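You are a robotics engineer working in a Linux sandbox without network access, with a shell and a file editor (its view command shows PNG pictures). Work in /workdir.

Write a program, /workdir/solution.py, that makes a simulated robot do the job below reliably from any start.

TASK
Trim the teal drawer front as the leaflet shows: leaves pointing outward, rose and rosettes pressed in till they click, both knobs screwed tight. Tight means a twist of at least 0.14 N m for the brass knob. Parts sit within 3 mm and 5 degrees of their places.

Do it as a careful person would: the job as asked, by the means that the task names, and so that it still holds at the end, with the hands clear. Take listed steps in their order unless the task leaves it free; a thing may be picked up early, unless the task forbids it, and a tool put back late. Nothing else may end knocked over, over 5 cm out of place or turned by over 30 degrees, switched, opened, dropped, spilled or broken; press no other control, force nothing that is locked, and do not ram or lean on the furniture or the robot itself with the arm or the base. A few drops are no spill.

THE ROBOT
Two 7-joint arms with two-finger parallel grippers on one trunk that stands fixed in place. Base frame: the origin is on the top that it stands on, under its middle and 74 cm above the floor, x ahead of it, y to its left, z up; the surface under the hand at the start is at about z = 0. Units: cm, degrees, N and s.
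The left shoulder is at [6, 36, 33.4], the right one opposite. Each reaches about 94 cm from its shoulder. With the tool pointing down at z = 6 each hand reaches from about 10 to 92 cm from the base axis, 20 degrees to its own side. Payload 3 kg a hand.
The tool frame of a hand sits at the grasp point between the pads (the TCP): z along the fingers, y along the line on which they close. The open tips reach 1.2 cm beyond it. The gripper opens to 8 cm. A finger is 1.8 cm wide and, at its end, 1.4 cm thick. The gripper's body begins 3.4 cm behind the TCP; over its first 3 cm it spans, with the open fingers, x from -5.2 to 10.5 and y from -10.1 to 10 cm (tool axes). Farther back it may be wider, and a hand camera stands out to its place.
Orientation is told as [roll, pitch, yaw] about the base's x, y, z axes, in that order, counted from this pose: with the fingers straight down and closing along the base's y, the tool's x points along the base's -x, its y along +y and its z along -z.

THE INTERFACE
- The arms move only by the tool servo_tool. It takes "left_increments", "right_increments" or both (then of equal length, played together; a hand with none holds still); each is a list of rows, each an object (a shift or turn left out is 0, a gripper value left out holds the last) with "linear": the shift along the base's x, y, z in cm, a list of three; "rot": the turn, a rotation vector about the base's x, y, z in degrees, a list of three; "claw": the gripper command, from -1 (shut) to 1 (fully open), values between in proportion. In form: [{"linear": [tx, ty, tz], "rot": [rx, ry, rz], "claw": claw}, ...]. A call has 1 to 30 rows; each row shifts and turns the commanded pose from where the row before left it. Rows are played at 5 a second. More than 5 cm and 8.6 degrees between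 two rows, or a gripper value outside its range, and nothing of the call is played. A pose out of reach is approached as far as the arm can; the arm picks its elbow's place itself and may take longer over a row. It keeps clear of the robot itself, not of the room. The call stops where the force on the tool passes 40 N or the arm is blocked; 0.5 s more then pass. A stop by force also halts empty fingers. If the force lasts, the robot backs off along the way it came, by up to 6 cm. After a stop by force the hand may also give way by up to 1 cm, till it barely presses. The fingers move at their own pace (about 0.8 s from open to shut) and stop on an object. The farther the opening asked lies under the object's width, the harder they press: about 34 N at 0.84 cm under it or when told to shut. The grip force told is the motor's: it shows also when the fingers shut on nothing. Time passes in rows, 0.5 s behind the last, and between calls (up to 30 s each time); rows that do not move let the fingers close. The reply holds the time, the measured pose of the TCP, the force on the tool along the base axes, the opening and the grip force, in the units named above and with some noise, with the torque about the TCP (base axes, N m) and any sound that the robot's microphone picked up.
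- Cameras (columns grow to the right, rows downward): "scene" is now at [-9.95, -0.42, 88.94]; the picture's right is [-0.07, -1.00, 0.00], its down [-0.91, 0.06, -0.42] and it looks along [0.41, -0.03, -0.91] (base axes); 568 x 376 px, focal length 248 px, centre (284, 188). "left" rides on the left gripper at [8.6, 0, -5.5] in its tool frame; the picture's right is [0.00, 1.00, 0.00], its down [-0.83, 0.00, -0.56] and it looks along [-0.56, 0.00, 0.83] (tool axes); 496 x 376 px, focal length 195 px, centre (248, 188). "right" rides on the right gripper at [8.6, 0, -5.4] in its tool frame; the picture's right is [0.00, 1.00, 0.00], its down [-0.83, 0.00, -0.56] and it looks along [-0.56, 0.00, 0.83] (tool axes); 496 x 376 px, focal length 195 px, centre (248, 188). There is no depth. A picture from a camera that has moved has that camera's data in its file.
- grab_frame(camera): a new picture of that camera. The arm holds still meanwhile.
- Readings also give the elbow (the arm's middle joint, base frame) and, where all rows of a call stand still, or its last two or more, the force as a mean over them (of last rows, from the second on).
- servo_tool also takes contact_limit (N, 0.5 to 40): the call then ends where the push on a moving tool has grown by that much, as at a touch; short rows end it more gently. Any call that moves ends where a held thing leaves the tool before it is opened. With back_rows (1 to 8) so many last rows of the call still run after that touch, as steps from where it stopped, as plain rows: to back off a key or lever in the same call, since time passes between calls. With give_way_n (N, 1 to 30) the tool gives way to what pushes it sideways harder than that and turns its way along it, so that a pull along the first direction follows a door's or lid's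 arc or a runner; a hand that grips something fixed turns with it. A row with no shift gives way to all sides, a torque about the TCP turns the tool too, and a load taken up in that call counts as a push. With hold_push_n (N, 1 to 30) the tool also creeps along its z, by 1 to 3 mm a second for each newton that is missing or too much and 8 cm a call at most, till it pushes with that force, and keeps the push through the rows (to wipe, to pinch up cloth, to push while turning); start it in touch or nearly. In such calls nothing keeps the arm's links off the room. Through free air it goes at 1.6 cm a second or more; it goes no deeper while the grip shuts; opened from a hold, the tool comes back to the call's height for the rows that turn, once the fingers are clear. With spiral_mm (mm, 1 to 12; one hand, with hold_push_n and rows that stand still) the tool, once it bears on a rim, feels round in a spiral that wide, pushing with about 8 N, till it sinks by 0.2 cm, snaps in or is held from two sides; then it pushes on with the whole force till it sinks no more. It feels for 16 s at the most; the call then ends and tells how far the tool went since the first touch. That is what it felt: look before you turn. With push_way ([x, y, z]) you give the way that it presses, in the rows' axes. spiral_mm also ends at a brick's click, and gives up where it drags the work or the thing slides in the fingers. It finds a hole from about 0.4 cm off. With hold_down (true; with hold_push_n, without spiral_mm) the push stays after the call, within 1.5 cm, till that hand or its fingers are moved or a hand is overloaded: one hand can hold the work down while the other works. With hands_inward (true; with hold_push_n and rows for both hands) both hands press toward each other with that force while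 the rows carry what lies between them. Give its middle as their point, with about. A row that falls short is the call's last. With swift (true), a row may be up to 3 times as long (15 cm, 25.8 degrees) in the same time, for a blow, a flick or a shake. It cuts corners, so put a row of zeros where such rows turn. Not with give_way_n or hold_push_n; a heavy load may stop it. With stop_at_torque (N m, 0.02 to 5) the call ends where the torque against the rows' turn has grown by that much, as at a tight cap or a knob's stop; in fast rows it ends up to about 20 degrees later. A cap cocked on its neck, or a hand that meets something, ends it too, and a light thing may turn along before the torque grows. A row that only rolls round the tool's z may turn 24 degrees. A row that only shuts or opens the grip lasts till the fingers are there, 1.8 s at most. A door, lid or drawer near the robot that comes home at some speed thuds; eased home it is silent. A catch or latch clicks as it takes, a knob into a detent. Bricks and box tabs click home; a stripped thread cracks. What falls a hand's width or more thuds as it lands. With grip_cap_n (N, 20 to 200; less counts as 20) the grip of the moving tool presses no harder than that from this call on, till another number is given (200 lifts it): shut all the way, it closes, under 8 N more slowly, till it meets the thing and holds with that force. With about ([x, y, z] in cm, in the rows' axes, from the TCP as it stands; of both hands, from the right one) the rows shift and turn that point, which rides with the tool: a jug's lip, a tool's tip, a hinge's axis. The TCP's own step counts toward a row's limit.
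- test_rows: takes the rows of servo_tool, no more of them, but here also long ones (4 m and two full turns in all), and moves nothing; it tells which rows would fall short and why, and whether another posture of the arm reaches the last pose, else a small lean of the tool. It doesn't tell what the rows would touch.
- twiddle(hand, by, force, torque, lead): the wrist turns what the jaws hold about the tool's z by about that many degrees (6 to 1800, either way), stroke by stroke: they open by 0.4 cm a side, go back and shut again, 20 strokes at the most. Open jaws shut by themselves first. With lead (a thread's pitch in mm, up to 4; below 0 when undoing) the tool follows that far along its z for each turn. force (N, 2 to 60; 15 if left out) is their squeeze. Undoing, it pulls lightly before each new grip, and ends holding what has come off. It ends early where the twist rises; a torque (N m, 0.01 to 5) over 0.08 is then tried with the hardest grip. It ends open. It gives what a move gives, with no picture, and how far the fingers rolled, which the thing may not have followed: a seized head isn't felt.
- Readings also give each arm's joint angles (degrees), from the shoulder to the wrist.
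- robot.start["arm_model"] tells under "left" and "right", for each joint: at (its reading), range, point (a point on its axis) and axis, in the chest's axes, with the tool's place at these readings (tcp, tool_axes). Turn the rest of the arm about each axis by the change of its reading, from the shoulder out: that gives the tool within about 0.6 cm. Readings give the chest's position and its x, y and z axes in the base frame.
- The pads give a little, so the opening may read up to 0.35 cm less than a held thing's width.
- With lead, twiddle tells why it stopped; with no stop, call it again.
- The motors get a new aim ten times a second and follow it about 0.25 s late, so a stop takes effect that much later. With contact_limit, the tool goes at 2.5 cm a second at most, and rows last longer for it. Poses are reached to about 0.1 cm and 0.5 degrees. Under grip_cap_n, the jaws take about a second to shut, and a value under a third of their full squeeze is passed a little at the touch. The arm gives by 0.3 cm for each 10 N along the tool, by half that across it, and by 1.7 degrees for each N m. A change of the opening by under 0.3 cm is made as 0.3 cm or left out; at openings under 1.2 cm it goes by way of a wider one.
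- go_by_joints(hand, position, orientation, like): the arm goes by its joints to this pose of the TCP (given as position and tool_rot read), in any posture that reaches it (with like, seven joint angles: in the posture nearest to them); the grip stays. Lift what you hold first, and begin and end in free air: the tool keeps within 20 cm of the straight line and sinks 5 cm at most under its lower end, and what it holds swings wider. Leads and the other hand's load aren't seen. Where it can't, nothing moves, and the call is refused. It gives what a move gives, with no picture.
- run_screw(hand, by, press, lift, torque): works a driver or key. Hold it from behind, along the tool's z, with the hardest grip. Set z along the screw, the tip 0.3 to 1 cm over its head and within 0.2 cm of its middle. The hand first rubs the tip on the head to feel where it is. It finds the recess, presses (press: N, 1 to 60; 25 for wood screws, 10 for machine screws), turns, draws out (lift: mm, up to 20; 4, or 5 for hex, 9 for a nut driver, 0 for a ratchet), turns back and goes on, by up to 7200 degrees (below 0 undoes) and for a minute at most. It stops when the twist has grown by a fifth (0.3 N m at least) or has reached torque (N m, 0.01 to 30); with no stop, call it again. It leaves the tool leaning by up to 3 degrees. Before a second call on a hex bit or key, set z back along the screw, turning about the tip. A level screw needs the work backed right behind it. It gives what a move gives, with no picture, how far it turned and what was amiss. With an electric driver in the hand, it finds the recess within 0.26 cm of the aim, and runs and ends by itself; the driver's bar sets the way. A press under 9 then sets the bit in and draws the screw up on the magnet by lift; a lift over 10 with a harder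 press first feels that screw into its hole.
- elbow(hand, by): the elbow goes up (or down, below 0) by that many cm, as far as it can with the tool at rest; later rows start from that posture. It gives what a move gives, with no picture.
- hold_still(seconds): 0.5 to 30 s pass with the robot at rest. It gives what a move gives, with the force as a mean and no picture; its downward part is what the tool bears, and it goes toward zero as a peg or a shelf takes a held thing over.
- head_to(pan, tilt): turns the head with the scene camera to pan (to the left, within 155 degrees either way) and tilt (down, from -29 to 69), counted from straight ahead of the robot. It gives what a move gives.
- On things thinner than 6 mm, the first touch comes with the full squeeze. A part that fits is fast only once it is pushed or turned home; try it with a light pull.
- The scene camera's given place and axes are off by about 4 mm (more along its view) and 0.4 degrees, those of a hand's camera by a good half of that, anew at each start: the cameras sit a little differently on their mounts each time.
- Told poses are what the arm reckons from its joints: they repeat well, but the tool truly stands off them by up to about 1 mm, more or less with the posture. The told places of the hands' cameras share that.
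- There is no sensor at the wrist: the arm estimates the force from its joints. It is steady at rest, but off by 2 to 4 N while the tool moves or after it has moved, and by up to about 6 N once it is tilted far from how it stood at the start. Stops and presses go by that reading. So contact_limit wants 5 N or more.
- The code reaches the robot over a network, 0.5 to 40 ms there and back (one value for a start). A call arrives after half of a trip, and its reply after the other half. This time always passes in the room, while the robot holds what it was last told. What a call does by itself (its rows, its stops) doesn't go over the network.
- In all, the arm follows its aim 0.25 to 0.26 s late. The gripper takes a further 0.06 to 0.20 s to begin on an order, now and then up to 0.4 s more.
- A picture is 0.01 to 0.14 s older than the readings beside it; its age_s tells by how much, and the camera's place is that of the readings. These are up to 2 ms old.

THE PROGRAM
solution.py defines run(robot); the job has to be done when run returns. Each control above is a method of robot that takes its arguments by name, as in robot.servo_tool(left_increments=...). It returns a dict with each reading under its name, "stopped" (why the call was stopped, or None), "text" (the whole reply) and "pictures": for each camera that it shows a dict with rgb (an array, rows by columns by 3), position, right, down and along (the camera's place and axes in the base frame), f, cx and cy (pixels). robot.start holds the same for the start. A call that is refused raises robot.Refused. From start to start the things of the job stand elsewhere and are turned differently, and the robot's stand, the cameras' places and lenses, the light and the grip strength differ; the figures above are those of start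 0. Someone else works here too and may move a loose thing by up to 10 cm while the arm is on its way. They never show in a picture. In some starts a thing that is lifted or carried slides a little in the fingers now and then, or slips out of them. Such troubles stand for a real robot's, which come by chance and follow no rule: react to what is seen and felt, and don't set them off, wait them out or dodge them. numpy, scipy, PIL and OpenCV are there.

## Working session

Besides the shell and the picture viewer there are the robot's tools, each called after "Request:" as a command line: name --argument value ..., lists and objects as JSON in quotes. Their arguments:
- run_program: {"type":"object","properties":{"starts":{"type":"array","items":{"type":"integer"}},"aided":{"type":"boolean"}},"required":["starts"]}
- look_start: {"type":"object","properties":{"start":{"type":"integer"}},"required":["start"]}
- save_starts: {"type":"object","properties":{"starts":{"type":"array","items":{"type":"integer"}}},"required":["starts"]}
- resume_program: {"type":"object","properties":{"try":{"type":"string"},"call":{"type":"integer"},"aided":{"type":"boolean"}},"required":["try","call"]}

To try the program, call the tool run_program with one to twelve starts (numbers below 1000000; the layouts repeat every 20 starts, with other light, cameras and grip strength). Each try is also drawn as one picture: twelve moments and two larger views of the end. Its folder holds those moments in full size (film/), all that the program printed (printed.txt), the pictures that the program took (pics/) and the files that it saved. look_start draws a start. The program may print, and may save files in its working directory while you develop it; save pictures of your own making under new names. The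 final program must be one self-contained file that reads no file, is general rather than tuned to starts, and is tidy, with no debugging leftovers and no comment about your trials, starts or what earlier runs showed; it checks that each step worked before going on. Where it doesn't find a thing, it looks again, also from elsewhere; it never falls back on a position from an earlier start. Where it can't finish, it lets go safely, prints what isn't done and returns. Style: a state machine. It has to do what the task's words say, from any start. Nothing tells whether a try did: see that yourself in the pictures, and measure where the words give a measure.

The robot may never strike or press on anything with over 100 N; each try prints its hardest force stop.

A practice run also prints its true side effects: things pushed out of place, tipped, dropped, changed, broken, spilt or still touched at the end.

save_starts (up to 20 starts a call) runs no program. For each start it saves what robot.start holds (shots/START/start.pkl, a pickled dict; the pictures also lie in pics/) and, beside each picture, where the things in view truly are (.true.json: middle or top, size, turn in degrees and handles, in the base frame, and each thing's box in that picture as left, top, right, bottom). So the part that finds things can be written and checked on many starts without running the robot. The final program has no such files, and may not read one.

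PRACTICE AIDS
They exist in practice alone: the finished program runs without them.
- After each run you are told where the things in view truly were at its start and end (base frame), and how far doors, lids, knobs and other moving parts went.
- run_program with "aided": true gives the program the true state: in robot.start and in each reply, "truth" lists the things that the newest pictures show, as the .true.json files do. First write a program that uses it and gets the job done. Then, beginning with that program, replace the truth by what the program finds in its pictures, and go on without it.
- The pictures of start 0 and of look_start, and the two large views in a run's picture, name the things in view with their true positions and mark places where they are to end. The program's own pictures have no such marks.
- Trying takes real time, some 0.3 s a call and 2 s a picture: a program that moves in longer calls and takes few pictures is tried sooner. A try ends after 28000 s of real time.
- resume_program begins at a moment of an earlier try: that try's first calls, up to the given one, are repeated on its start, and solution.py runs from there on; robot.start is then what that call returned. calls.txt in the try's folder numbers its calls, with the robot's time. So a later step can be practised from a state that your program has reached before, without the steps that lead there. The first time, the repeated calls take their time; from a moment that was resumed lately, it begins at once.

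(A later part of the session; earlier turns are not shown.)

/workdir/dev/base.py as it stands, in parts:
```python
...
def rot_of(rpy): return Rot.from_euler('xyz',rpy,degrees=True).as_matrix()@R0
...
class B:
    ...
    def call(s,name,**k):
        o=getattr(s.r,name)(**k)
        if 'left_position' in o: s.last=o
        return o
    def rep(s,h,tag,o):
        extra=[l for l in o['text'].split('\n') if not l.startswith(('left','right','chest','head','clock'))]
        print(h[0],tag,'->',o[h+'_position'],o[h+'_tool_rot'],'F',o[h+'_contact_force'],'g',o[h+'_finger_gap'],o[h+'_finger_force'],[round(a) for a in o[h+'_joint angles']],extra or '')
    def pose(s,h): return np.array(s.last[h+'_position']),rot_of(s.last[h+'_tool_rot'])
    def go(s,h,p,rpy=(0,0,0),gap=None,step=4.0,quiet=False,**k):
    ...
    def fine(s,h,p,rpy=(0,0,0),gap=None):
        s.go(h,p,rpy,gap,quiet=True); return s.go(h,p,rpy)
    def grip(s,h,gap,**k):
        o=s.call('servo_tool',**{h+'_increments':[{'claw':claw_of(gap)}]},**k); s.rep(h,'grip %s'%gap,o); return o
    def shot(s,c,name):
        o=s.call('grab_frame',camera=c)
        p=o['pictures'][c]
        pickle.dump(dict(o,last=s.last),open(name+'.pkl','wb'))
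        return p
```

View /workdir/v/a.png

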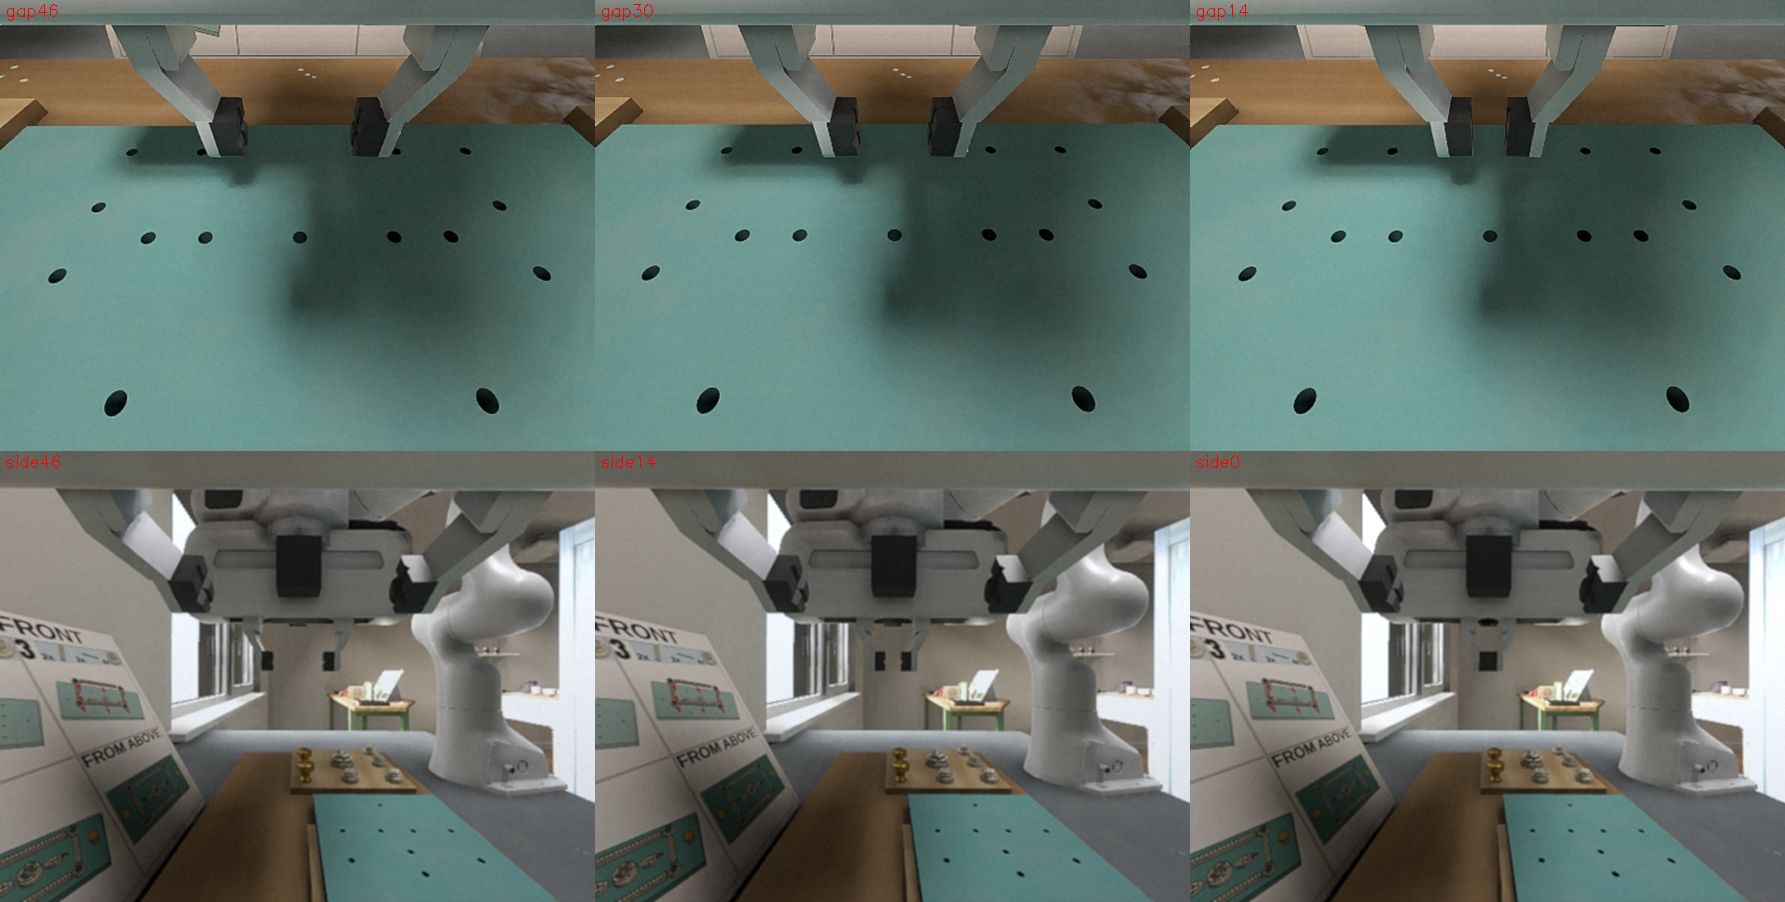

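```bash
cd /workdir; cat > dev/kin2.py <<'EOF'
def skew(v):
    return np.array([[0, -v[2], v[1]], [v[2], 0, -v[0]], [-v[1], v[0], 0.0]])

def rotvec(R):
    return Rot.from_matrix(R).as_rotvec()

class Chain:
    def __init__(self, model, chest):
        self.at = np.array(model['at'], float)
        self.low, self.high = np.array(model['range'], float).T
        self.points = np.array(model['point']) + chest
        axes = np.array(model['axis'], float)
        self.axes = axes / np.linalg.norm(axes, axis=1)[:, None]
        self.K = np.array([skew(a) for a in self.axes]); self.K2 = self.K @ self.K
        self.tcp = np.array(model['tcp']) + chest
        self.frame = Rot.from_matrix(np.array(model['tool_axes']).T).as_matrix()
        self.soft = np.array([12, 10, 12, 3.0, 8, 8, 12])

    def forward(self, q):
        a = np.radians(q - self.at)[:, None, None]
        turns = np.eye(3) + np.sin(a) * self.K + (1 - np.cos(a)) * self.K2
        R, t = np.eye(3), np.zeros(3)
        points, axes = np.empty((7, 3)), np.empty((7, 3))
        for i in range(7):
            points[i], axes[i] = R @ self.points[i] + t, R @ self.axes[i]
            R = R @ turns[i]
            t = points[i] - R @ self.points[i]
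        return R @ self.tcp + t, R @ self.frame, points, axes

    def jacobian(self, q):
        p, R, points, axes = self.forward(q)
        return p, R, np.vstack([np.cross(axes, p - points).T, 20 * axes.T]), points

    def strain(self, q):
        lo, hi = np.exp((self.low - q) / self.soft), np.exp((q - self.high) / self.soft)
        w = np.array([0, 0, 2e-5, 0, 2e-6, 0, 0])
        return 3*(lo + hi).sum() + (w * q * q).sum(), 3*(hi - lo) / self.soft + 2 * w * q

    def solve(self, p, R, seed, relax=True):
        q = np.clip(np.array(seed, float), self.low + 1, self.high - 1)
        for i in range(90):
            pq, Rq, J, _ = self.jacobian(q)
            e = np.r_[p - pq, 20 * rotvec(R @ Rq.T)]
            size = np.linalg.norm(e)
            inverse = J.T @ np.linalg.inv(J @ J.T + (0.01 + 0.3 * size) * np.eye(6))
            step = np.degrees(inverse @ e)
            drift = np.zeros(7)
            if relax and i < 80:
                null = np.linalg.svd(J)[2][6]
                drift = null * np.clip(-400 * null @ self.strain(q)[1], -4, 4) * (1 if i<50 else .3)
            if size < 0.005 and np.abs(drift).max() < 0.1: break
            q = np.clip(q + step / max(1, np.abs(step).max() / 15) + drift, self.low + 0.5, self.high - 0.5)
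        return q if size < 0.05 else None

    def postures(self, p, R, now):
        bearing = np.degrees(np.arctan2(p[1] - self.points[0][1], p[0] - self.points[0][0])) * self.axes[0][2]
        found = []
        for roll, bend in ((0, 25), (130, 0), (-130, 0)):
            for last in (-150, -45, 60):
                q = self.solve(p, R, [bearing, 10, 0, 155, roll, bend, last])
                if q is not None and all(np.abs(q - f).max() > 15 for f in found): found.append(q)
        return sorted(found, key=lambda q: self.strain(q)[0])
EOF
cat dev/base.py dev/kin2.py > /tmp/k.py; cat >> /tmp/k.py <<'EOF'
import time
np.set_printoptions(precision=0,suppress=True,linewidth=150)
s=pickle.load(open('shots/7/start.pkl','rb'))
for h,p,yaws in [('right',(20.5,-33.5),(180,)),('right',(20.5,-45.5),(150,)),('right',(20.5,-21.5),(-135,)),('right',(28,-33.5),(90,-90,180)),('right',(33,-26.5),(0,180)),('right',(26,-2.5),(0,180,90,-90)),('right',(20,17.5),(180,)),('right',(20,-17.5),(180,)),('left',(24.5,31),(0,180)),('left',(28.5,36),(0,180)),('left',(35.4,26),(0,180))]:
  C=Chain(s['arm_model'][h],np.array([0,0,33.4]))
  for y in yaws:
    t=time.time(); S=C.postures(np.array([*p,8.]),rot_of([0,0,y]),None)
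    print(h,p,y,'%.2fs'%(time.time()-t))
    for q in S[:3]:
        _,_,J,P=C.jacobian(q); print('    ',q,'%.2f'%C.strain(q)[0],'sv %.1f'%np.linalg.svd(J)[1][5],P[3],P[4])
EOF
python3 /tmp/k.py
```

```text
right (20.5, -33.5) 180 0.12s
     [ 100.    5. -104.  172. -152.  -11.  -32.] 2.56 sv 1.0 [ 14. -34.  65.] [ 28. -38.  29.]
     [-80.   5. 104. 172. 152. -11.  51.] 2.56 sv 1.0 [ 14. -35.  65.] [ 26. -27.  29.]
right (20.5, -45.5) 150 0.10s
     [  35.    7.  -82.  168. -145.  -13.  -52.] 1.15 sv 1.8 [ 15. -40.  65.] [ 22. -54.  29.]
     [-101.    7.   82.  168.  145.  -13.   45.] 1.18 sv 1.8 [ 13. -43.  65.] [ 29. -43.  29.]
right (20.5, -21.5) -135 0.10s
     [-11.  11.  70. 164. 139. -16.  53.] 0.75 sv 2.8 [ 16. -30.  64.] [ 19. -13.  29.]
     [ 101.   11.  -70.  164. -139.  -16.  -53.] 0.75 sv 2.8 [ 12. -26.  64.] [ 29. -23.  29.]
right (28, -33.5) 90 0.13s
     [  59.   13.  -65.  161. -137.  -18.   43.] 0.73 sv 3.2 [ 18. -31.  63.] [ 34. -40.  29.]
     [-19.   9.  31. 157. 163. -16. 118.] 5.91 sv 2.8 [ 19. -36.  63.] [ 36. -29.  29.]
right (28, -33.5) -90 0.10s
     [-45.  13.  65. 161. 138. -18. -30.] 0.73 sv 3.2 [ 19. -38.  63.] [ 32. -26.  29.]
     [  58.   13.  -65.  161. -138.  -18. -137.] 0.74 sv 3.2 [ 18. -31.  63.] [ 34. -40.  29.]
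right (28, -33.5) 180 0.10s
     [  58.   13.  -65.  161. -138.  -18.  -47.] 0.73 sv 3.2 [ 18. -31.  63.] [ 34. -40.  29.]
     [-45.  13.  64. 161. 138. -18.  59.] 0.75 sv 3.2 [ 19. -38.  63.] [ 33. -26.  29.]
right (33, -26.5) 0 0.10s
     [-52. -39.  95. 168.  80.  39. -33.] 0.62 sv 6.9 [ -0. -15.  58.] [ 26. -22.  29.]
     [ 91. -38. -95. 168. -80.  39.  71.] 0.68 sv 6.9 [ 14. -56.  58.] [ 30. -35.  29.]
     [ -19.   19.   48.  148.  142.  -23. -117.] 1.18 sv 4.7 [ 23. -35.  61.] [ 37. -19.  29.]
right (33, -26.5) 180 0.09s
     [  92.  -27.  -94.  169.  -73.   28. -112.] 0.75 sv 5.3 [ 15. -51.  61.] [ 30. -35.  29.]
     [  58.   20.  -48.  148. -141.  -23.  -25.] 1.18 sv 4.7 [ 20. -26.  61.] [ 41. -30.  29.]
     [-18.  19.  47. 148. 142. -23.  63.] 1.21 sv 4.6 [ 23. -35.  61.] [ 37. -19.  29.]
right (26, -2.5) 0 0.04s
     [ 74.   8. -13. 157.   7.  15.  54.] 0.04 sv 4.2 [ 11. -25.  64.] [ 21. -10.  29.]
     [ 50.   8.   8. 157.  -4.  15.  62.] 0.05 sv 4.2 [ 13. -26.  64.] [ 22. -10.  29.]
     [ 34.  30.  33. 126. 150. -32. -91.] 3.33 sv 7.0 [ 22. -20.  57.] [26.  6. 29.]
right (26, -2.5) 180 0.05s
     [  63.    8.   -4.  157.    2.   15. -122.] 0.02 sv 4.2 [ 12. -25.  64.] [ 21. -10.  29.]
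     [  44.    8.   14.  157.   -7.   15. -116.] 0.02 sv 4.2 [ 13. -26.  64.] [ 22. -10.  29.]
     [  84.   30.  -33.  126. -150.  -32.   29.] 3.33 sv 7.0 [ 13. -15.  57.] [34.  2. 29.]
right (26, -2.5) 90 0.08s
     [ 46.   8.  12. 157.  -6.  15. -27.] 0.02 sv 4.2 [ 13. -26.  64.] [ 22. -10.  29.]
     [ 73.   8. -12. 157.   6.  15. -35.] 0.02 sv 4.2 [ 11. -25.  64.] [ 21. -10.  29.]
     [ 31.   8.  25. 157. -14.  16. -21.] 0.03 sv 4.1 [ 15. -27.  64.] [ 23. -11.  29.]
right (26, -2.5) -90 0.05s
     [ -22.   30.   69.  152.  -62.   32. -167.] 0.20 sv 7.2 [ 26. -36.  59.] [ 28. -11.  29.]
     [144.  37. -72. 151.  69.  38. 102.] 1.42 sv 8.1 [ -7. -17.  57.] [17. -4. 29.]
     [ 34.  30.  33. 126. 150. -32.  -1.] 3.33 sv 7.0 [ 22. -20.  57.] [26.  6. 29.]
right (20, 17.5) 180 0.09s
     [ 66.  26.   9. 126.  -8.  29. -99.] 0.01 sv 8.2 [ 13. -16.  58.] [19.  9. 29.]
     [  82.   25.   -7.  126.    6.   29. -109.] 0.01 sv 8.2 [ 10. -15.  58.] [17.  9. 29.]
right (20, -17.5) 180 0.10s
     [ 102.   14.  -61.  159. -138.  -19.    1.] 0.78 sv 3.4 [ 11. -23.  63.] [ 29. -17.  29.]
     [ 12.  12.  51. 157. 147. -18.  94.] 1.29 sv 3.2 [ 16. -27.  63.] [19. -9. 29.]
left (24.5, 31) 0 0.11s
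     [ -45.   10.   75.  166.  141.  -15. -112.] 0.82 sv 2.4 [17. 36. 64.] [28. 23. 29.]
     [  60.    7.  -54.  163. -156.  -14. -198.] 2.70 sv 2.1 [16. 32. 64.] [33. 34. 29.]
left (24.5, 31) 180 0.10s
     [  75.   10.  -75.  166. -141.  -15.  -37.] 0.82 sv 2.4 [16. 31. 64.] [31. 36. 29.]
     [-44.   9.  73. 166. 142. -15.  66.] 0.86 sv 2.4 [17. 36. 64.] [28. 23. 29.]
left (28.5, 36) 0 0.13s
     [ -51.   14.   64.  160.  138.  -18. -127.] 0.74 sv 3.3 [19. 40. 63.] [34. 29. 29.]
     [  28.   10.  -34.  157. -160.  -16. -205.] 4.52 sv 2.9 [19. 35. 63.] [36. 40. 29.]
left (28.5, 36) 180 0.10s
     [  51.   14.  -64.  160. -138.  -18.  -53.] 0.74 sv 3.3 [19. 32. 63.] [34. 43. 29.]
     [-51.  13.  63. 160. 138. -18.  53.] 0.75 sv 3.3 [19. 40. 63.] [34. 29. 29.]
left (35.4, 26) 0 0.02s
     [ 28.  -1.  -9. 171.  -1.  10.  20.] 1.27 sv 2.6 [13. 34. 65.] [27. 29. 29.]
     [  4.  -1.  16. 171.   2.  10.  18.] 1.28 sv 2.5 [13. 33. 65.] [27. 29. 29.]
     [ -16.   22.   44.  143.  144.  -25. -121.] 1.48 sv 5.2 [24. 35. 61.] [40. 18. 29.]
left (35.4, 26) 180 0.06s
     [  18.   -1.    1.  171.    0.   10. -161.] 1.33 sv 2.6 [13. 34. 65.] [27. 29. 29.]
     [  54.   22.  -44.  143. -143.  -25.  -22.] 1.48 sv 5.2 [21. 25. 61.] [44. 29. 29.]
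     [-16.  22.  43. 143. 144. -25.  59.] 1.50 sv 5.2 [24. 35. 61.] [40. 18. 29.]
```

```bash
cd /workdir; cat dev/base.py dev/kin2.py > solution.py; cat >> solution.py <<'EOF'
def run(robot):
    b=B(robot)
    C={h:Chain(robot.start['arm_model'][h],np.array([0,0,33.4])) for h in ('left','right')}
    def joints(h,p,yaw,k=0):
        S=C[h].postures(np.array(p,float),rot_of([0,0,yaw]),None)
        for q in S[k:k+2]:
            try:
                t=b.last['clock']
                o=b.call('go_by_joints',hand=h,position=list(p),orientation=[0,0,yaw],like=[float(a) for a in q]); b.rep(h,'joints %s %s %s dt %.1f'%(p,yaw,np.round(q).astype(int),o['clock']-t),o); return True
            except robot.Refused as e: print('refused',p,yaw,np.round(q),e)
        return False
    joints('left',(40,30,25),0)
    joints('right',(40,-25,25),0)
    b.grip('right',4.4)
    for p,yaw,k in [((28,-33.5),90,0),((20.5,-26.5),-150,0),((20.5,-33.5),180,0),((20.5,-33.5),180,1),((20.5,-40.5),165,0)]:
        joints('right',(p[0]+6,p[1],18),yaw)
        if joints('right',(p[0],p[1],11),yaw,k):
            b.fine('right',[p[0],p[1],8],[0,0,yaw]); b.shot('right','near%d_%d'%(-p[1],p[0]))
            b.go('right',[p[0],p[1],4.3 if p[0]<25 else 7],[0,0,yaw],step=1,contact_limit=10)
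            b.go('right',[p[0],p[1],12],[0,0,yaw])
    joints('right',(28,-25,18),180)
    joints('right',(26,-2.5,14),180);b.shot('right','front180')
    b.grip('left',3)
    for p,yaw in [((28.5,36),180),((24.5,26),180),((24.5,21),180),((35.4,26),180),((35.4,26),0)]:
        joints('left',(p[0]+3,p[1],18),yaw)
        if joints('left',(p[0],p[1],11),yaw):
            b.fine('left',[p[0],p[1],8],[0,0,yaw]); b.shot('left','near%d_%d'%(p[1],p[0]))
            b.go('left',[p[0],p[1],5.5],[0,0,yaw],step=1,contact_limit=10)
            b.go('left',[p[0],p[1],12],[0,0,yaw])
EOF
```

```text
(no output)
```

Request:
run_program --starts '[0]' --aided true

```text
start 0: the program ran to its end; ended at 76 s after 56 calls; force stops 0; side effects: none; picture: runs/005_start0/film.png
truly, at the start (base frame, cm): long beaded moulding middle [28.5, 36.0, 3.0], turned 0.0 degrees; long beaded moulding middle [28.5, 31.0, 3.0], turned 0.0 degrees; short beaded moulding middle [24.5, 26.0, 3.0], turned 0.0 degrees; short beaded moulding middle [24.5, 21.0, 3.0], turned 0.0 degrees; cast leaf middle [35.4, 26.0, 2.9], turned 0.0 degrees; cast leaf middle [35.4, 21.0, 2.9], turned 0.0 degrees; small cast rosette middle [20.5, -26.5, 3.3], turned -90.0 degrees; small cast rosette middle [20.5, -33.5, 3.3], turned -90.0 degrees; small cast rosette middle [28.0, -26.5, 3.3], turned -90.0 degrees; large cast rose middle [28.0, -33.5, 3.6], turned -90.0 degrees; brass knob middle [35.5, -26.5, 3.9], turned -90.0 degrees; brass knob middle [35.5, -33.5, 3.9], turned -90.0 degrees; drawer front leaflet middle [61.5, -2.8, 13.3], turned -90.0 degrees; trim carrying board middle [32.5, -2.5, 1.4], turned -90.0 degrees; drawer front middle [26.0, -2.5, 2.4], turned -90.0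 degrees
truly, at the end (base frame, cm): long beaded moulding middle [28.5, 36.0, 3.0], turned 0.0 degrees; long beaded moulding middle [28.5, 31.0, 3.0], turned 0.0 degrees; short beaded moulding middle [24.5, 26.0, 3.0], turned 0.0 degrees; short beaded moulding middle [24.5, 21.0, 3.0], turned 0.0 degrees; cast leaf middle [35.4, 26.0, 2.9], turned 0.0 degrees; cast leaf middle [35.4, 21.0, 2.9], turned 0.0 degrees; small cast rosette middle [20.5, -26.5, 3.3], turned -90.0 degrees; small cast rosette middle [20.5, -33.5, 3.3], turned -90.0 degrees; small cast rosette middle [20.5, -40.5, 3.3], turned -90.0 degrees; small cast rosette middle [28.0, -26.5, 3.3], turned -90.0 degrees; large cast rose middle [28.0, -33.5, 3.6], turned -90.0 degrees; drawer front middle [26.0, -2.5, 2.4], turned -90.0 degrees; trim carrying board middle [32.5, -2.5, 1.4], turned -90.0 degrees; drawer front leaflet middle [61.5, -2.8, 13.3], turned -90.0 degrees
98.] it found no way there; nothing moved
l joints (27.5, 21, 18) 180 [ -18  -77   71  173   70   79 -192] dt 6.3 -> [27.52, 20.95, 17.98] [-0.1, -0.1, -179.9] F [-0.6, -0.1, -1.1] g 3.04 0.1 [-17, -73, 70, 173, 68, 76, -190] 
l joints (24.5, 21, 11) 180 [ 109   14  -81  157 -144  -25   -5] dt 6.5 -> [24.48, 21.0, 11.0] [0.0, -0.1, -180.0] F [-0.4, -2.0, -0.3] g 3.04 0.0 [109, 14, -81, 157, -145, -25, -4] 
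l go [24.5 21.   8. ] [0, 0, 180] -> [24.52, 20.93, 8.02] [0.0, -0.1, -179.9] F [-0.5, 0.0, -0.5] g 3.04 0.0 [90, 16, -64, 158, -134, -20, -17] 
l go [24.5 21.   5.5] [0, 0, 180] -> [24.5, 21.08, 5.54] [0.0, 0.0, -179.9] F [-1.5, -0.4, -0.7] g 3.04 0.1 [74, 17, -50, 160, -123, -15, -31] 
l go [24.5 21.  12. ] [0, 0, 180] -> [24.46, 21.0, 11.95] [0.3, 0.4, 179.8] F [-1.2, -1.4, -0.5] g 3.04 0.1 [117, 13, -87, 157, -149, -25, 1] 
l joints (38.4, 26, 18) 180 [  56  -26  -45  165  -30   39 -141] dt 4.7 -> [38.41, 26.01, 17.98] [0.1, -0.2, -179.8] F [-1.2, -1.7, -0.5] g 3.04 0.0 [55, -26, -44, 165, -29, 38, -142] 
refused (35.4, 26, 11) 180 [  85.  -34.  -84.  167.  -66.   37. -117.] it found no way there; nothing moved
l joints (35.4, 26, 11) 180 [ -30  -15   59  170   37   21 -186] dt 3.7 -> [35.37, 26.01, 11.0] [-0.3, 0.2, 180.0] F [-1.4, -0.9, 0.9] g 3.04 0.0 [-28, -14, 57, 170, 35, 21, -184] 
l go [35.4 26.   8. ] [0, 0, 180] -> [35.34, 25.99, 7.98] [0.2, 0.2, 180.0] F [-0.4, -1.3, 1.2] g 3.04 0.0 [-43, -2, 66, 171, 13, 10, -170] 
l go [35.4 26.   5.5] [0, 0, 180] -> [35.43, 25.99, 5.49] [0.0, -0.3, 180.0] F [-1.1, -1.2, 0.6] g 3.04 0.0 [-28, 9, 35, 167, -43, 8, -131] 
l go [35.4 26.  12. ] [0, 0, 180] -> [35.37, 26.01, 11.96] [-0.1, 0.2, 179.8] F [-0.1, 0.1, -1.8] g 3.04 0.0 [-29, -19, 60, 170, 41, 25, -189] 
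l joints (38.4, 26, 18) 0 [-27 -29  51 164  35  40  -8] dt 5.1 -> [38.37, 25.96, 17.98] [0.0, -0.2, -0.2] F [-1.5, -0.4, -0.5] g 3.04 0.1 [-29, -30, 54, 164, 38, 41, -10] 
l joints (35.4, 26, 11) 0 [-49 -42  87 166  72  45 -29] dt 1.7 -> [35.38, 26.0, 11.01] [0.1, -0.1, 0.2] F [-0.4, -1.5, -1.1] g 3.04 0.2 [-48, -39, 86, 166, 70, 41, -27] 
l go [35.4 26.   8. ] [0, 0, 0] -> [35.41, 25.98, 8.01] [-0.2, 0.2, 0.0] F [-1.6, 0.0, -1.2] g 3.04 0.2 [-59, -34, 98, 164, 75, 36, -32] 
l go [35.4 26.   5.5] [0, 0, 0] -> [35.42, 25.99, 5.5] [-0.2, 0.2, 0.0] F [-0.1, 0.6, -0.1] g 3.04 0.0 [-69, -35, 109, 162, 82, 34, -37] 
l go [35.4 26.  12. ] [0, 0, 0] -> [35.38, 26.03, 11.96] [0.2, -0.4, 0.1] F [-0.1, -0.4, -1.1] g 3.04 0.1 [-45, -38, 82, 167, 66, 41, -25]
```

```bash
cd /workdir; d=$(ls -d runs/*/ | tail -1); cut -c1-260 $d/printed.txt | head -32
```

```text
l joints (40, 30, 25) 0 [ 14 -30  -4 161  -3  49  12] dt 2.4 -> [39.98, 29.99, 25.04] [0.2, 0.1, -0.2] F [-1.4, -2.1, 0.3] g 8.01 0.0 [14, -30, -4, 161, -3, 49, 12] 
r joints (40, -25, 25) 0 [ 21 -27  -3 159  -2  48  19] dt 1.2 -> [39.99, -24.97, 25.02] [-0.1, -0.1, 0.0] F [1.7, -0.5, -1.3] g 8.01 0.0 [20, -27, -3, 159, -2, 48, 19] 
r grip 4.4 -> [40.0, -24.98, 25.02] [0.0, -0.1, 0.0] F [1.8, -0.3, -1.3] g 4.41 0.1 [20, -27, -3, 159, -2, 48, 19] 
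refused (34, -33.5, 18) 90 [ 62. -71. -72. 170. -69.  74. -38.] it found no way there; nothing moved
refused (34, -33.5, 18) 90 [ -51.  -71.   72.  170.   69.   74. -131.] it found no way there; nothing moved
r joints (28, -33.5, 11) 90 [  85   14  -90  160 -143  -24   51] dt 4.3 -> [27.96, -33.49, 10.98] [0.1, -0.1, 90.0] F [1.2, 0.4, -0.1] g 4.41 0.1 [84, 14, -90, 160, -144, -24, 51] 
r go [ 28.  -33.5   8. ] [0, 0, 90] -> [28.04, -33.47, 8.0] [-0.4, 0.0, 90.0] F [-0.2, -0.9, 0.4] g 4.41 0.1 [62, 14, -69, 162, -134, -18, 38] 
r go [ 28.  -33.5   7. ] [0, 0, 90] -> [27.98, -33.45, 6.98] [0.2, 0.1, 90.1] F [1.8, -0.6, 2.7] g 4.41 0.0 [54, 15, -63, 162, -128, -17, 32] 
r go [ 28.  -33.5  12. ] [0, 0, 90] -> [28.0, -33.52, 11.98] [0.0, -0.3, 89.9] F [-0.6, 0.8, -0.3] g 4.41 0.1 [92, 13, -96, 160, -148, -25, 56] 
refused (20.5, -26.5, 11) -150 [ -42.  -13.   61.  169. -147.  -21.  -42.] it found no way there; nothing moved
refused (20.5, -26.5, 11) -150 [108. -13. -61. 168. 147. -21.  49.] it found no way there; nothing moved
refused (20.5, -33.5, 11) 180 [ -46.  -13.   42.  172. -153.  -19.  -30.] it found no way there; nothing moved
refused (20.5, -33.5, 11) 180 [ 65. -13. -42. 172. 153. -19.  49.] it found no way there; nothing moved
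refused (20.5, -33.5, 11) 180 [ 65. -13. -42. 172. 153. -19.  49.] it found no way there; nothing moved
refused (20.5, -40.5, 11) 165 [ -77.  -13.   46.  172. -152.  -19.  -43.] it found no way there; nothing moved
refused (20.5, -40.5, 11) 165 [ 42. -13. -46. 172. 152. -19.  38.] it found no way there; nothing moved
r joints (26, -2.5, 14) 180 [  60   -4   -1  158    0   26 -121] dt 6.0 -> [25.99, -2.51, 14.0] [-0.2, -0.1, -179.9] F [2.5, -1.2, 1.7] g 4.41 0.1 [58, -4, 1, 158, 1, 26, -122] 
l grip 3 -> [39.96, 29.98, 25.01] [0.2, 0.2, -0.2] F [-1.2, -1.8, -0.2] g 3.04 0.0 [14, -30, -4, 161, -3, 49, 12] 
l joints (28.5, 36, 11) 180 [  77   14  -88  160 -144  -24  -45] dt 4.2 -> [28.47, 36.05, 11.02] [-0.1, -0.1, 179.7] F [-2.2, -1.6, -1.0] g 3.04 0.1 [76, 14, -88, 160, -144, -24, -45] 
l go [28.5 36.   8. ] [0, 0, 180] -> [28.51, 36.02, 8.03] [0.3, 0.3, -179.8] F [-1.2, -1.0, -1.3] g 3.04 0.0 [53, 14, -68, 161, -134, -18, -58] 
l go [28.5 36.   5.5] [0, 0, 180] -> [28.52, 36.0, 5.43] [0.0, 0.0, -179.9] F [-1.4, -0.2, -0.4] g 3.04 0.0 [33, 15, -50, 164, -120, -13, -75] 
l go [28.5 36.  12. ] [0, 0, 180] -> [28.48, 35.97, 12.01] [0.1, 0.1, 179.8] F [-1.1, -0.5, -1.3] g 3.04 0.1 [84, 12, -94, 159, -149, -25, -39] 
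l joints (24.5, 26, 11) 180 [ 112   14  -96  162 -144  -23  -18] dt 1.8 -> [24.46, 25.95, 10.98] [-0.1, 0.0, 179.8] F [-0.6, -0.4, -0.4] g 3.04 0.0 [112, 15, -97, 163, -141, -24, -22] 
l go [24.5 26.   8. ] [0, 0, 180] -> [24.48, 26.04, 8.04] [0.0, 0.0, -179.7] F [-1.3, -0.7, -0.3] g 3.04 0.1 [88, 14, -75, 164, -132, -18, -32] 
l go [24.5 26.   5.5] [0, 0, 180] -> [24.49, 25.97, 5.4] [0.0, 0.1, 179.7] F [-0.2, -0.3, -0.5] g 3.04 0.1 [51, 12, -38, 164, -132, -10, -34] 
l go [24.5 26.  12. ] [0, 0, 180] -> [24.53, 25.98, 12.04] [0.1, 0.0, 180.0] F [-1.1, -1.1, -0.5] g 3.04 0.0 [127, 6, -104, 160, -164, -23, 7] 
refused (27.5, 21, 18) 180 [ 89. -80. -73. 173. -71.  82. -98.] it found no way there; nothing moved
l joints (27.5, 21, 18) 180 [ -18  -77   71  173   70   79 -192] dt 6.3 -> [27.52, 20.95, 17.98] [-0.1, -0.1, -179.9] F [-0.6, -0.1, -1.1] g 3.04 0.1 [-17, -73, 70, 173, 68, 76, -190] 
l joints (24.5, 21, 11) 180 [ 109   14  -81  157 -144  -25   -5] dt 6.5 -> [24.48, 21.0, 11.0] [0.0, -0.1, -180.0] F [-0.4, -2.0, -0.3] g 3.04 0.0 [109, 14, -81, 157, -145, -25, -4] 
l go [24.5 21.   8. ] [0, 0, 180] -> [24.52, 20.93, 8.02] [0.0, -0.1, -179.9] F [-0.5, 0.0, -0.5] g 3.04 0.0 [90, 16, -64, 158, -134, -20, -17] 
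l go [24.5 21.   5.5] [0, 0, 180] -> [24.5, 21.08, 5.54] [0.0, 0.0, -179.9] F [-1.5, -0.4, -0.7] g 3.04 0.1 [74, 17, -50, 160, -123, -15, -31] 
l go [24.5 21.  12. ] [0, 0, 180] -> [24.46, 21.0, 11.95] [0.3, 0.4, 179.8] F [-1.2, -1.4, -0.5] g 3.04 0.1 [117, 13, -87, 157, -149, -25, 1] 
```

```bash
cd /workdir; cat dev/base.py dev/kin2.py > solution.py; cat >> solution.py <<'EOF'
def run(robot):
    b=B(robot)
    def test(h,p,yaw,full=False):
        p0,Ra=b.pose(h); w=Rot.from_matrix(rot_of([0,0,yaw])@Ra.T).as_rotvec(degrees=True)
        rows=[{'linear':[p[0]-p0[0],p[1]-p0[1],0],'rot':list(w)},{'linear':[0,0,p[2]-p0[2]]}]
        o=robot.test_rows(**{h+'_increments':rows})
        print(h[0],p,yaw,o['text'].replace('\n',' | '), {k:v for k,v in o.items() if k not in('text','truth')} if full else '')
    b.go('left',[42,30,22]); b.go('right',[42,-30,22])
    test('right',(20.5,-33.5,4.2),179,True)
    for p in [(20.5,-33.5,4.2),(20.5,-45.5,4.2),(20.5,-26.5,4.2),(20.5,-33.5,8),(20.5,-45.5,8)]:
        for yaw in (179,135,-135,90,-90): test('right',p,yaw)
    b.go('right',[30,-68,26],[0,0,-45]); b.go('left',[40,0,14])
    for p in [(20.5,-33.5,4.2),(20.5,-40.5,4.2),(20.5,-26.5,4.2),(20.5,-40.5,9)]:
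        for yaw in (-179,-135,-90,90): test('left',p,yaw)
EOF
```

```text
(no output)
```

Request:
run_program --starts '[0]'

```text
start 0: the program ran to its end; ended at 9 s after 46 calls; force stops 0; side effects: none; picture: runs/006_start0/film.png
truly, at the start (base frame, cm): long beaded moulding middle [28.5, 36.0, 3.0], turned 0.0 degrees; long beaded moulding middle [28.5, 31.0, 3.0], turned 0.0 degrees; short beaded moulding middle [24.5, 26.0, 3.0], turned 0.0 degrees; short beaded moulding middle [24.5, 21.0, 3.0], turned 0.0 degrees; cast leaf middle [35.4, 26.0, 2.9], turned 0.0 degrees; cast leaf middle [35.4, 21.0, 2.9], turned 0.0 degrees; small cast rosette middle [20.5, -26.5, 3.3], turned -90.0 degrees; small cast rosette middle [20.5, -33.5, 3.3], turned -90.0 degrees; small cast rosette middle [28.0, -26.5, 3.3], turned -90.0 degrees; large cast rose middle [28.0, -33.5, 3.6], turned -90.0 degrees; brass knob middle [35.5, -26.5, 3.9], turned -90.0 degrees; brass knob middle [35.5, -33.5, 3.9], turned -90.0 degrees; drawer front leaflet middle [61.5, -2.8, 13.3], turned -90.0 degrees; trim carrying board middle [32.5, -2.5, 1.4], turned -90.0 degrees; drawer front middle [26.0, -2.5, 2.4], turned -90.0 degrees
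truly, at the end (base frame, cm): long beaded moulding middle [28.5, 36.0, 3.0], turned 0.0 degrees; long beaded moulding middle [28.5, 31.0, 3.0], turned 0.0 degrees; short beaded moulding middle [24.5, 26.0, 3.0], turned 0.0 degrees; short beaded moulding middle [24.5, 21.0, 3.0], turned 0.0 degrees; cast leaf middle [35.4, 26.0, 2.9], turned 0.0 degrees; cast leaf middle [35.4, 21.0, 2.9], turned 0.0 degrees; small cast rosette middle [20.5, -26.5, 3.3], turned -90.0 degrees; small cast rosette middle [20.5, -33.5, 3.3], turned -90.0 degrees; small cast rosette middle [28.0, -26.5, 3.3], turned -90.0 degrees; large cast rose middle [28.0, -33.5, 3.6], turned -90.0 degrees; brass knob middle [35.5, -26.5, 3.9], turned -90.0 degrees; brass knob middle [35.5, -33.5, 3.9], turned -90.0 degrees; trim carrying board middle [32.5, -2.5, 1.4], turned -90.0 degrees; drawer front middle [26.0, -2.5, 2.4], turned -90.0 degrees; drawer front leaflet middle [61.5, -2.8, 13.3], turned -90.0 degrees
et the other arm; short by 10.0 cm and 40.0 degrees; no clear posture reaches the last pose from here; it does with the tool turned by [-22.0, 21.0, 0.0] degrees about the base axes) 
l (20.5, -40.5, 4.2) -135 left hand would fall short: row 1, 2 (row 1: the arm would meet the other arm; short by 10.3 cm and 31.0 degrees; no clear posture reaches the last pose from here) 
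l (20.5, -40.5, 4.2) -90 left hand would fall short: row 1, 2 (row 1: the arm would meet the other arm; short by 10.2 cm and 20.0 degrees; no clear posture reaches the last pose from here) 
l (20.5, -40.5, 4.2) 90 left hand would fall short: row 1, 2 (row 1: the arm would meet the other arm; short by 18.5 cm and 37.0 degrees; no clear posture reaches the last pose from here) 
l (20.5, -26.5, 4.2) -179 left hand would fall short: row 1, 2 (row 1: the arm would meet the other arm; short by 0.9 cm and 5.0 degrees; another posture of the arm reaches the last pose) 
l (20.5, -26.5, 4.2) -135 left hand would fall short: row 1, 2 (row 1: the arm would meet the other arm; short by 0.9 cm and 4.0 degrees; another posture of the arm reaches the last pose) 
l (20.5, -26.5, 4.2) -90 left hand would fall short: row 1, 2 (row 1: the arm would meet the other arm; short by 0.9 cm and 2.0 degrees; no clear posture reaches the last pose from here; it does with the tool turned by [-11.0, 11.0, 0.0] degrees about the base axes) 
l (20.5, -26.5, 4.2) 90 left hand would fall short: row 1, 2 (row 1: the arm would meet the other arm; short by 9.0 cm and 24.0 degrees; no clear posture reaches the last pose from here; it does with the tool turned by [-30.0, 0.0, 0.0] degrees about the base axes) 
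l (20.5, -40.5, 9) -179 left hand would fall short: row 1, 2 (row 1: the arm would meet the other arm; short by 10.0 cm and 40.0 degrees; no clear posture reaches the last pose from here; it does with the tool turned by [-22.0, 21.0, 0.0] degrees about the base axes) 
l (20.5, -40.5, 9) -135 left hand would fall short: row 1, 2 (row 1: the arm would meet the other arm; short by 10.3 cm and 31.0 degrees; no clear posture reaches the last pose from here) 
l (20.5, -40.5, 9) -90 left hand would fall short: row 1, 2 (row 1: the arm would meet the other arm; short by 10.2 cm and 20.0 degrees; no clear posture reaches the last pose from here) 
l (20.5, -40.5, 9) 90 left hand would fall short: row 1, 2 (row 1: the arm would meet the other arm; short by 18.5 cm and 37.0 degrees; no clear posture reaches the last pose from here)
```

```bash
cd /workdir; d=$(ls -d runs/*/ | tail -1); head -4 $d/printed.txt; python3 - <<EOF
import re
for l in open('$d/printed.txt').read().split('\n')[4:]:
    print(l[:28], '...', re.sub(r'\s+',' ',l[28:])[:330])
EOF
```

```text
l go [42 30 22] (0, 0, 0) -> [41.92, 30.03, 21.96] [-0.2, -0.3, 0.1] F [-1.2, -1.9, -0.2] g 8.01 0.0 [8, -22, 2, 160, 1, 41, 8] 
r go [ 42 -30  22] (0, 0, 0) -> [41.98, -30.01, 22.02] [0.0, -0.1, 0.0] F [1.2, 0.2, 1.2] g 8.01 0.1 [5, -22, 5, 160, 3, 42, 7] 
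r (20.5, -33.5, 4.2) 179 right hand would fall short: row 1, 2 (row 1: the arm would meet the robot's body; short by 9.5 cm and 78.0 degrees; no clear posture reaches the last pose from here; it does with the tool turned by [-10.0, 11.0, 0.0] degrees about the base axes) {'stopped': None, 'right hand would fall short': "row 1, 2 (row 1: the arm would meet the robot's body; short by 9.5 cm and 78.0 degrees; no clear posture reaches the last pose from here; it does with the tool turned by [-10.0, 11.0, 0.0] degrees about the base axes)", 'pictures': {}}
r (20.5, -33.5, 4.2) 179 right hand would fall short: row 1, 2 (row 1: the arm would meet the robot's body; short by 9.5 cm and 78.0 degrees; no clear posture reaches the last pose from here; it does with the tool turned by [-10.0, 11.0, 0.0] degrees about the base axes) 
r (20.5, -33.5, 4.2) 135 rig ... ht hand would fall short: row 1, 2 (row 1: the arm would meet the robot's body; short by 9.5 cm and 59.0 degrees; no clear posture reaches the last pose from here) 
r (20.5, -33.5, 4.2) -135 ri ... ght hand would fall short: row 1, 2 (row 1: the arm would meet the robot's body; short by 9.3 cm and 58.0 degrees; no clear posture reaches the last pose from here; it does with the tool turned by [-11.0, 11.0, 0.0] degrees about the base axes) 
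r (20.5, -33.5, 4.2) 90 righ ... t hand would fall short: row 1, 2 (row 1: the arm would meet the robot's body; short by 9.5 cm and 39.0 degrees; no clear posture reaches the last pose from here) 
r (20.5, -33.5, 4.2) -90 rig ... ht hand would fall short: row 1, 2 (row 1: the arm would meet the robot's body; short by 9.3 cm and 39.0 degrees; no clear posture reaches the last pose from here) 
r (20.5, -45.5, 4.2) 179 rig ... ht hand would fall short: row 1, 2 (row 1: the arm would meet the robot's body; short by 11.9 cm and 80.0 degrees; another posture of the arm reaches the last pose) 
r (20.5, -45.5, 4.2) 135 rig ... ht hand would fall short: row 1, 2 (row 1: the arm would meet the robot's body; short by 11.8 cm and 61.0 degrees; another posture of the arm reaches the last pose) 
r (20.5, -45.5, 4.2) -135 ri ... ght hand would fall short: row 1, 2 (row 1: the arm would meet the robot's body; short by 11.8 cm and 60.0 degrees; no clear posture reaches the last pose from here; it does with the tool turned by [21.0, 21.0, 0.0] degrees about the base axes) 
r (20.5, -45.5, 4.2) 90 righ ... t hand would fall short: row 1, 2 (row 1: the arm would meet the robot's body; short by 11.8 cm and 41.0 degrees; no clear posture reaches the last pose from here; it does with the tool turned by [0.0, 15.0, 0.0] degrees about the base axes) 
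r (20.5, -45.5, 4.2) -90 rig ... ht hand would fall short: row 1, 2 (row 1: the arm would meet the robot's body; short by 11.8 cm and 40.0 degrees; no clear posture reaches the last pose from here; it does with the tool turned by [0.0, 15.0, 0.0] degrees about the base axes) 
r (20.5, -26.5, 4.2) 179 rig ... ht hand would fall short: row 1, 2 (row 1: joint 2, 4 at its end (1 is at the shoulder); short by 7.4 cm and 60.0 degrees; another posture of the arm reaches the last pose) 
r (20.5, -26.5, 4.2) 135 rig ... ht hand would fall short: row 1, 2 (row 1: joint 2, 4 at its end (1 is at the shoulder); short by 7.4 cm and 45.0 degrees; no clear posture reaches the last pose from here; it does with the tool turned by [-21.0, 21.0, 0.0] degrees about the base axes) 
r (20.5, -26.5, 4.2) -135 ri ... ght hand would fall short: row 1, 2 (row 1: joint 2, 4 at its end (1 is at the shoulder); short by 7.4 cm and 45.0 degrees; another posture of the arm reaches the last pose) 
r (20.5, -26.5, 4.2) 90 righ ... t hand would fall short: row 1, 2 (row 1: joint 2, 4 at its end (1 is at the shoulder); short by 7.4 cm and 30.0 degrees; no clear posture reaches the last pose from here; it does with the tool turned by [-11.0, 11.0, 0.0] degrees about the base axes) 
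r (20.5, -26.5, 4.2) -90 rig ... ht hand would fall short: row 1, 2 (row 1: joint 2, 4 at its end (1 is at the shoulder); short by 7.4 cm and 30.0 degrees; no clear posture reaches the last pose from here; it does with the tool turned by [-11.0, 11.0, 0.0] degrees about the base axes) 
r (20.5, -33.5, 8) 179 right ...  hand would fall short: row 1, 2 (row 1: the arm would meet the robot's body; short by 9.5 cm and 78.0 degrees; no clear posture reaches the last pose from here; it does with the tool turned by [-10.0, 11.0, 0.0] degrees about the base axes) 
r (20.5, -33.5, 8) 135 right ...  hand would fall short: row 1, 2 (row 1: the arm would meet the robot's body; short by 9.5 cm and 59.0 degrees; no clear posture reaches the last pose from here) 
r (20.5, -33.5, 8) -135 righ ... t hand would fall short: row 1, 2 (row 1: the arm would meet the robot's body; short by 9.3 cm and 58.0 degrees; no clear posture reaches the last pose from here; it does with the tool turned by [-11.0, 11.0, 0.0] degrees about the base axes) 
r (20.5, -33.5, 8) 90 right  ... hand would fall short: row 1, 2 (row 1: the arm would meet the robot's body; short by 9.5 cm and 39.0 degrees; no clear posture reaches the last pose from here) 
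r (20.5, -33.5, 8) -90 right ...  hand would fall short: row 1, 2 (row 1: the arm would meet the robot's body; short by 9.3 cm and 39.0 degrees; no clear posture reaches the last pose from here) 
r (20.5, -45.5, 8) 179 right ...  hand would fall short: row 1, 2 (row 1: the arm would meet the robot's body; short by 11.9 cm and 80.0 degrees; another posture of the arm reaches the last pose) 
r (20.5, -45.5, 8) 135 right ...  hand would fall short: row 1, 2 (row 1: the arm would meet the robot's body; short by 11.8 cm and 61.0 degrees; another posture of the arm reaches the last pose) 
r (20.5, -45.5, 8) -135 righ ... t hand would fall short: row 1, 2 (row 1: the arm would meet the robot's body; short by 11.8 cm and 60.0 degrees; no clear posture reaches the last pose from here; it does with the tool turned by [21.0, 21.0, 0.0] degrees about the base axes) 
r (20.5, -45.5, 8) 90 right  ... hand would fall short: row 1, 2 (row 1: the arm would meet the robot's body; short by 11.8 cm and 41.0 degrees; no clear posture reaches the last pose from here; it does with the tool turned by [0.0, 15.0, 0.0] degrees about the base axes) 
r (20.5, -45.5, 8) -90 right ...  hand would fall short: row 1, 2 (row 1: the arm would meet the robot's body; short by 11.8 cm and 40.0 degrees; no clear posture reaches the last pose from here; it does with the tool turned by [0.0, 15.0, 0.0] degrees about the base axes) 
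r go [ 30 -68  26] [0, 0, -4 ... 5] -> [30.01, -67.97, 25.98] [-0.1, 0.1, -45.1] F [0.8, -0.9, -0.8] g 8.01 0.0 [-31, -22, -22, 151, -11, 49, 0] 
l go [40  0 14] (0, 0, 0) -> ...  [39.97, 0.09, 14.04] [-0.1, -0.1, 0.1] F [-2.1, -0.2, 0.1] g 8.01 0.1 [24, 11, 22, 139, -8, 32, 52] 
l (20.5, -33.5, 4.2) -179 le ... ft hand would fall short: row 1, 2 (row 1: the arm would meet the other arm; short by 3.7 cm and 18.0 degrees; no clear posture reaches the last pose from here; it does with the tool turned by [-11.0, 10.0, 0.0] degrees about the base axes) 
l (20.5, -33.5, 4.2) -135 le ... ft hand would fall short: row 1, 2 (row 1: the arm would meet the other arm; short by 4.0 cm and 14.0 degrees; no clear posture reaches the last pose from here; it does with the tool turned by [-11.0, 11.0, 0.0] degrees about the base axes) 
l (20.5, -33.5, 4.2) -90 lef ... t hand would fall short: row 1, 2 (row 1: the arm would meet the other arm; short by 4.7 cm and 11.0 degrees; no clear posture reaches the last pose from here) 
l (20.5, -33.5, 4.2) 90 left ...  hand would fall short: row 1, 2 (row 1: the arm would meet the other arm; short by 13.7 cm and 32.0 degrees; no clear posture reaches the last pose from here) 
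l (20.5, -40.5, 4.2) -179 le ... ft hand would fall short: row 1, 2 (row 1: the arm would meet the other arm; short by 10.0 cm and 40.0 degrees; no clear posture reaches the last pose from here; it does with the tool turned by [-22.0, 21.0, 0.0] degrees about the base axes) 
l (20.5, -40.5, 4.2) -135 le ... ft hand would fall short: row 1, 2 (row 1: the arm would meet the other arm; short by 10.3 cm and 31.0 degrees; no clear posture reaches the last pose from here) 
l (20.5, -40.5, 4.2) -90 lef ... t hand would fall short: row 1, 2 (row 1: the arm would meet the other arm; short by 10.2 cm and 20.0 degrees; no clear posture reaches the last pose from here) 
l (20.5, -40.5, 4.2) 90 left ...  hand would fall short: row 1, 2 (row 1: the arm would meet the other arm; short by 18.5 cm and 37.0 degrees; no clear posture reaches the last pose from here) 
l (20.5, -26.5, 4.2) -179 le ... ft hand would fall short: row 1, 2 (row 1: the arm would meet the other arm; short by 0.9 cm and 5.0 degrees; another posture of the arm reaches the last pose) 
l (20.5, -26.5, 4.2) -135 le ... ft hand would fall short: row 1, 2 (row 1: the arm would meet the other arm; short by 0.9 cm and 4.0 degrees; another posture of the arm reaches the last pose) 
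l (20.5, -26.5, 4.2) -90 lef ... t hand would fall short: row 1, 2 (row 1: the arm would meet the other arm; short by 0.9 cm and 2.0 degrees; no clear posture reaches the last pose from here; it does with the tool turned by [-11.0, 11.0, 0.0] degrees about the base axes) 
l (20.5, -26.5, 4.2) 90 left ...  hand would fall short: row 1, 2 (row 1: the arm would meet the other arm; short by 9.0 cm and 24.0 degrees; no clear posture reaches the last pose from here; it does with the tool turned by [-30.0, 0.0, 0.0] degrees about the base axes) 
l (20.5, -40.5, 9) -179 left ...  hand would fall short: row 1, 2 (row 1: the arm would meet the other arm; short by 10.0 cm and 40.0 degrees; no clear posture reaches the last pose from here; it does with the tool turned by [-22.0, 21.0, 0.0] degrees about the base axes) 
l (20.5, -40.5, 9) -135 left ...  hand would fall short: row 1, 2 (row 1: the arm would meet the other arm; short by 10.3 cm and 31.0 degrees; no clear posture reaches the last pose from here) 
l (20.5, -40.5, 9) -90 left  ... hand would fall short: row 1, 2 (row 1: the arm would meet the other arm; short by 10.2 cm and 20.0 degrees; no clear posture reaches the last pose from here) 
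l (20.5, -40.5, 9) 90 left h ... and would fall short: row 1, 2 (row 1: the arm would meet the other arm; short by 18.5 cm and 37.0 degrees; no clear posture reaches the last pose from here) 
 ... 
```

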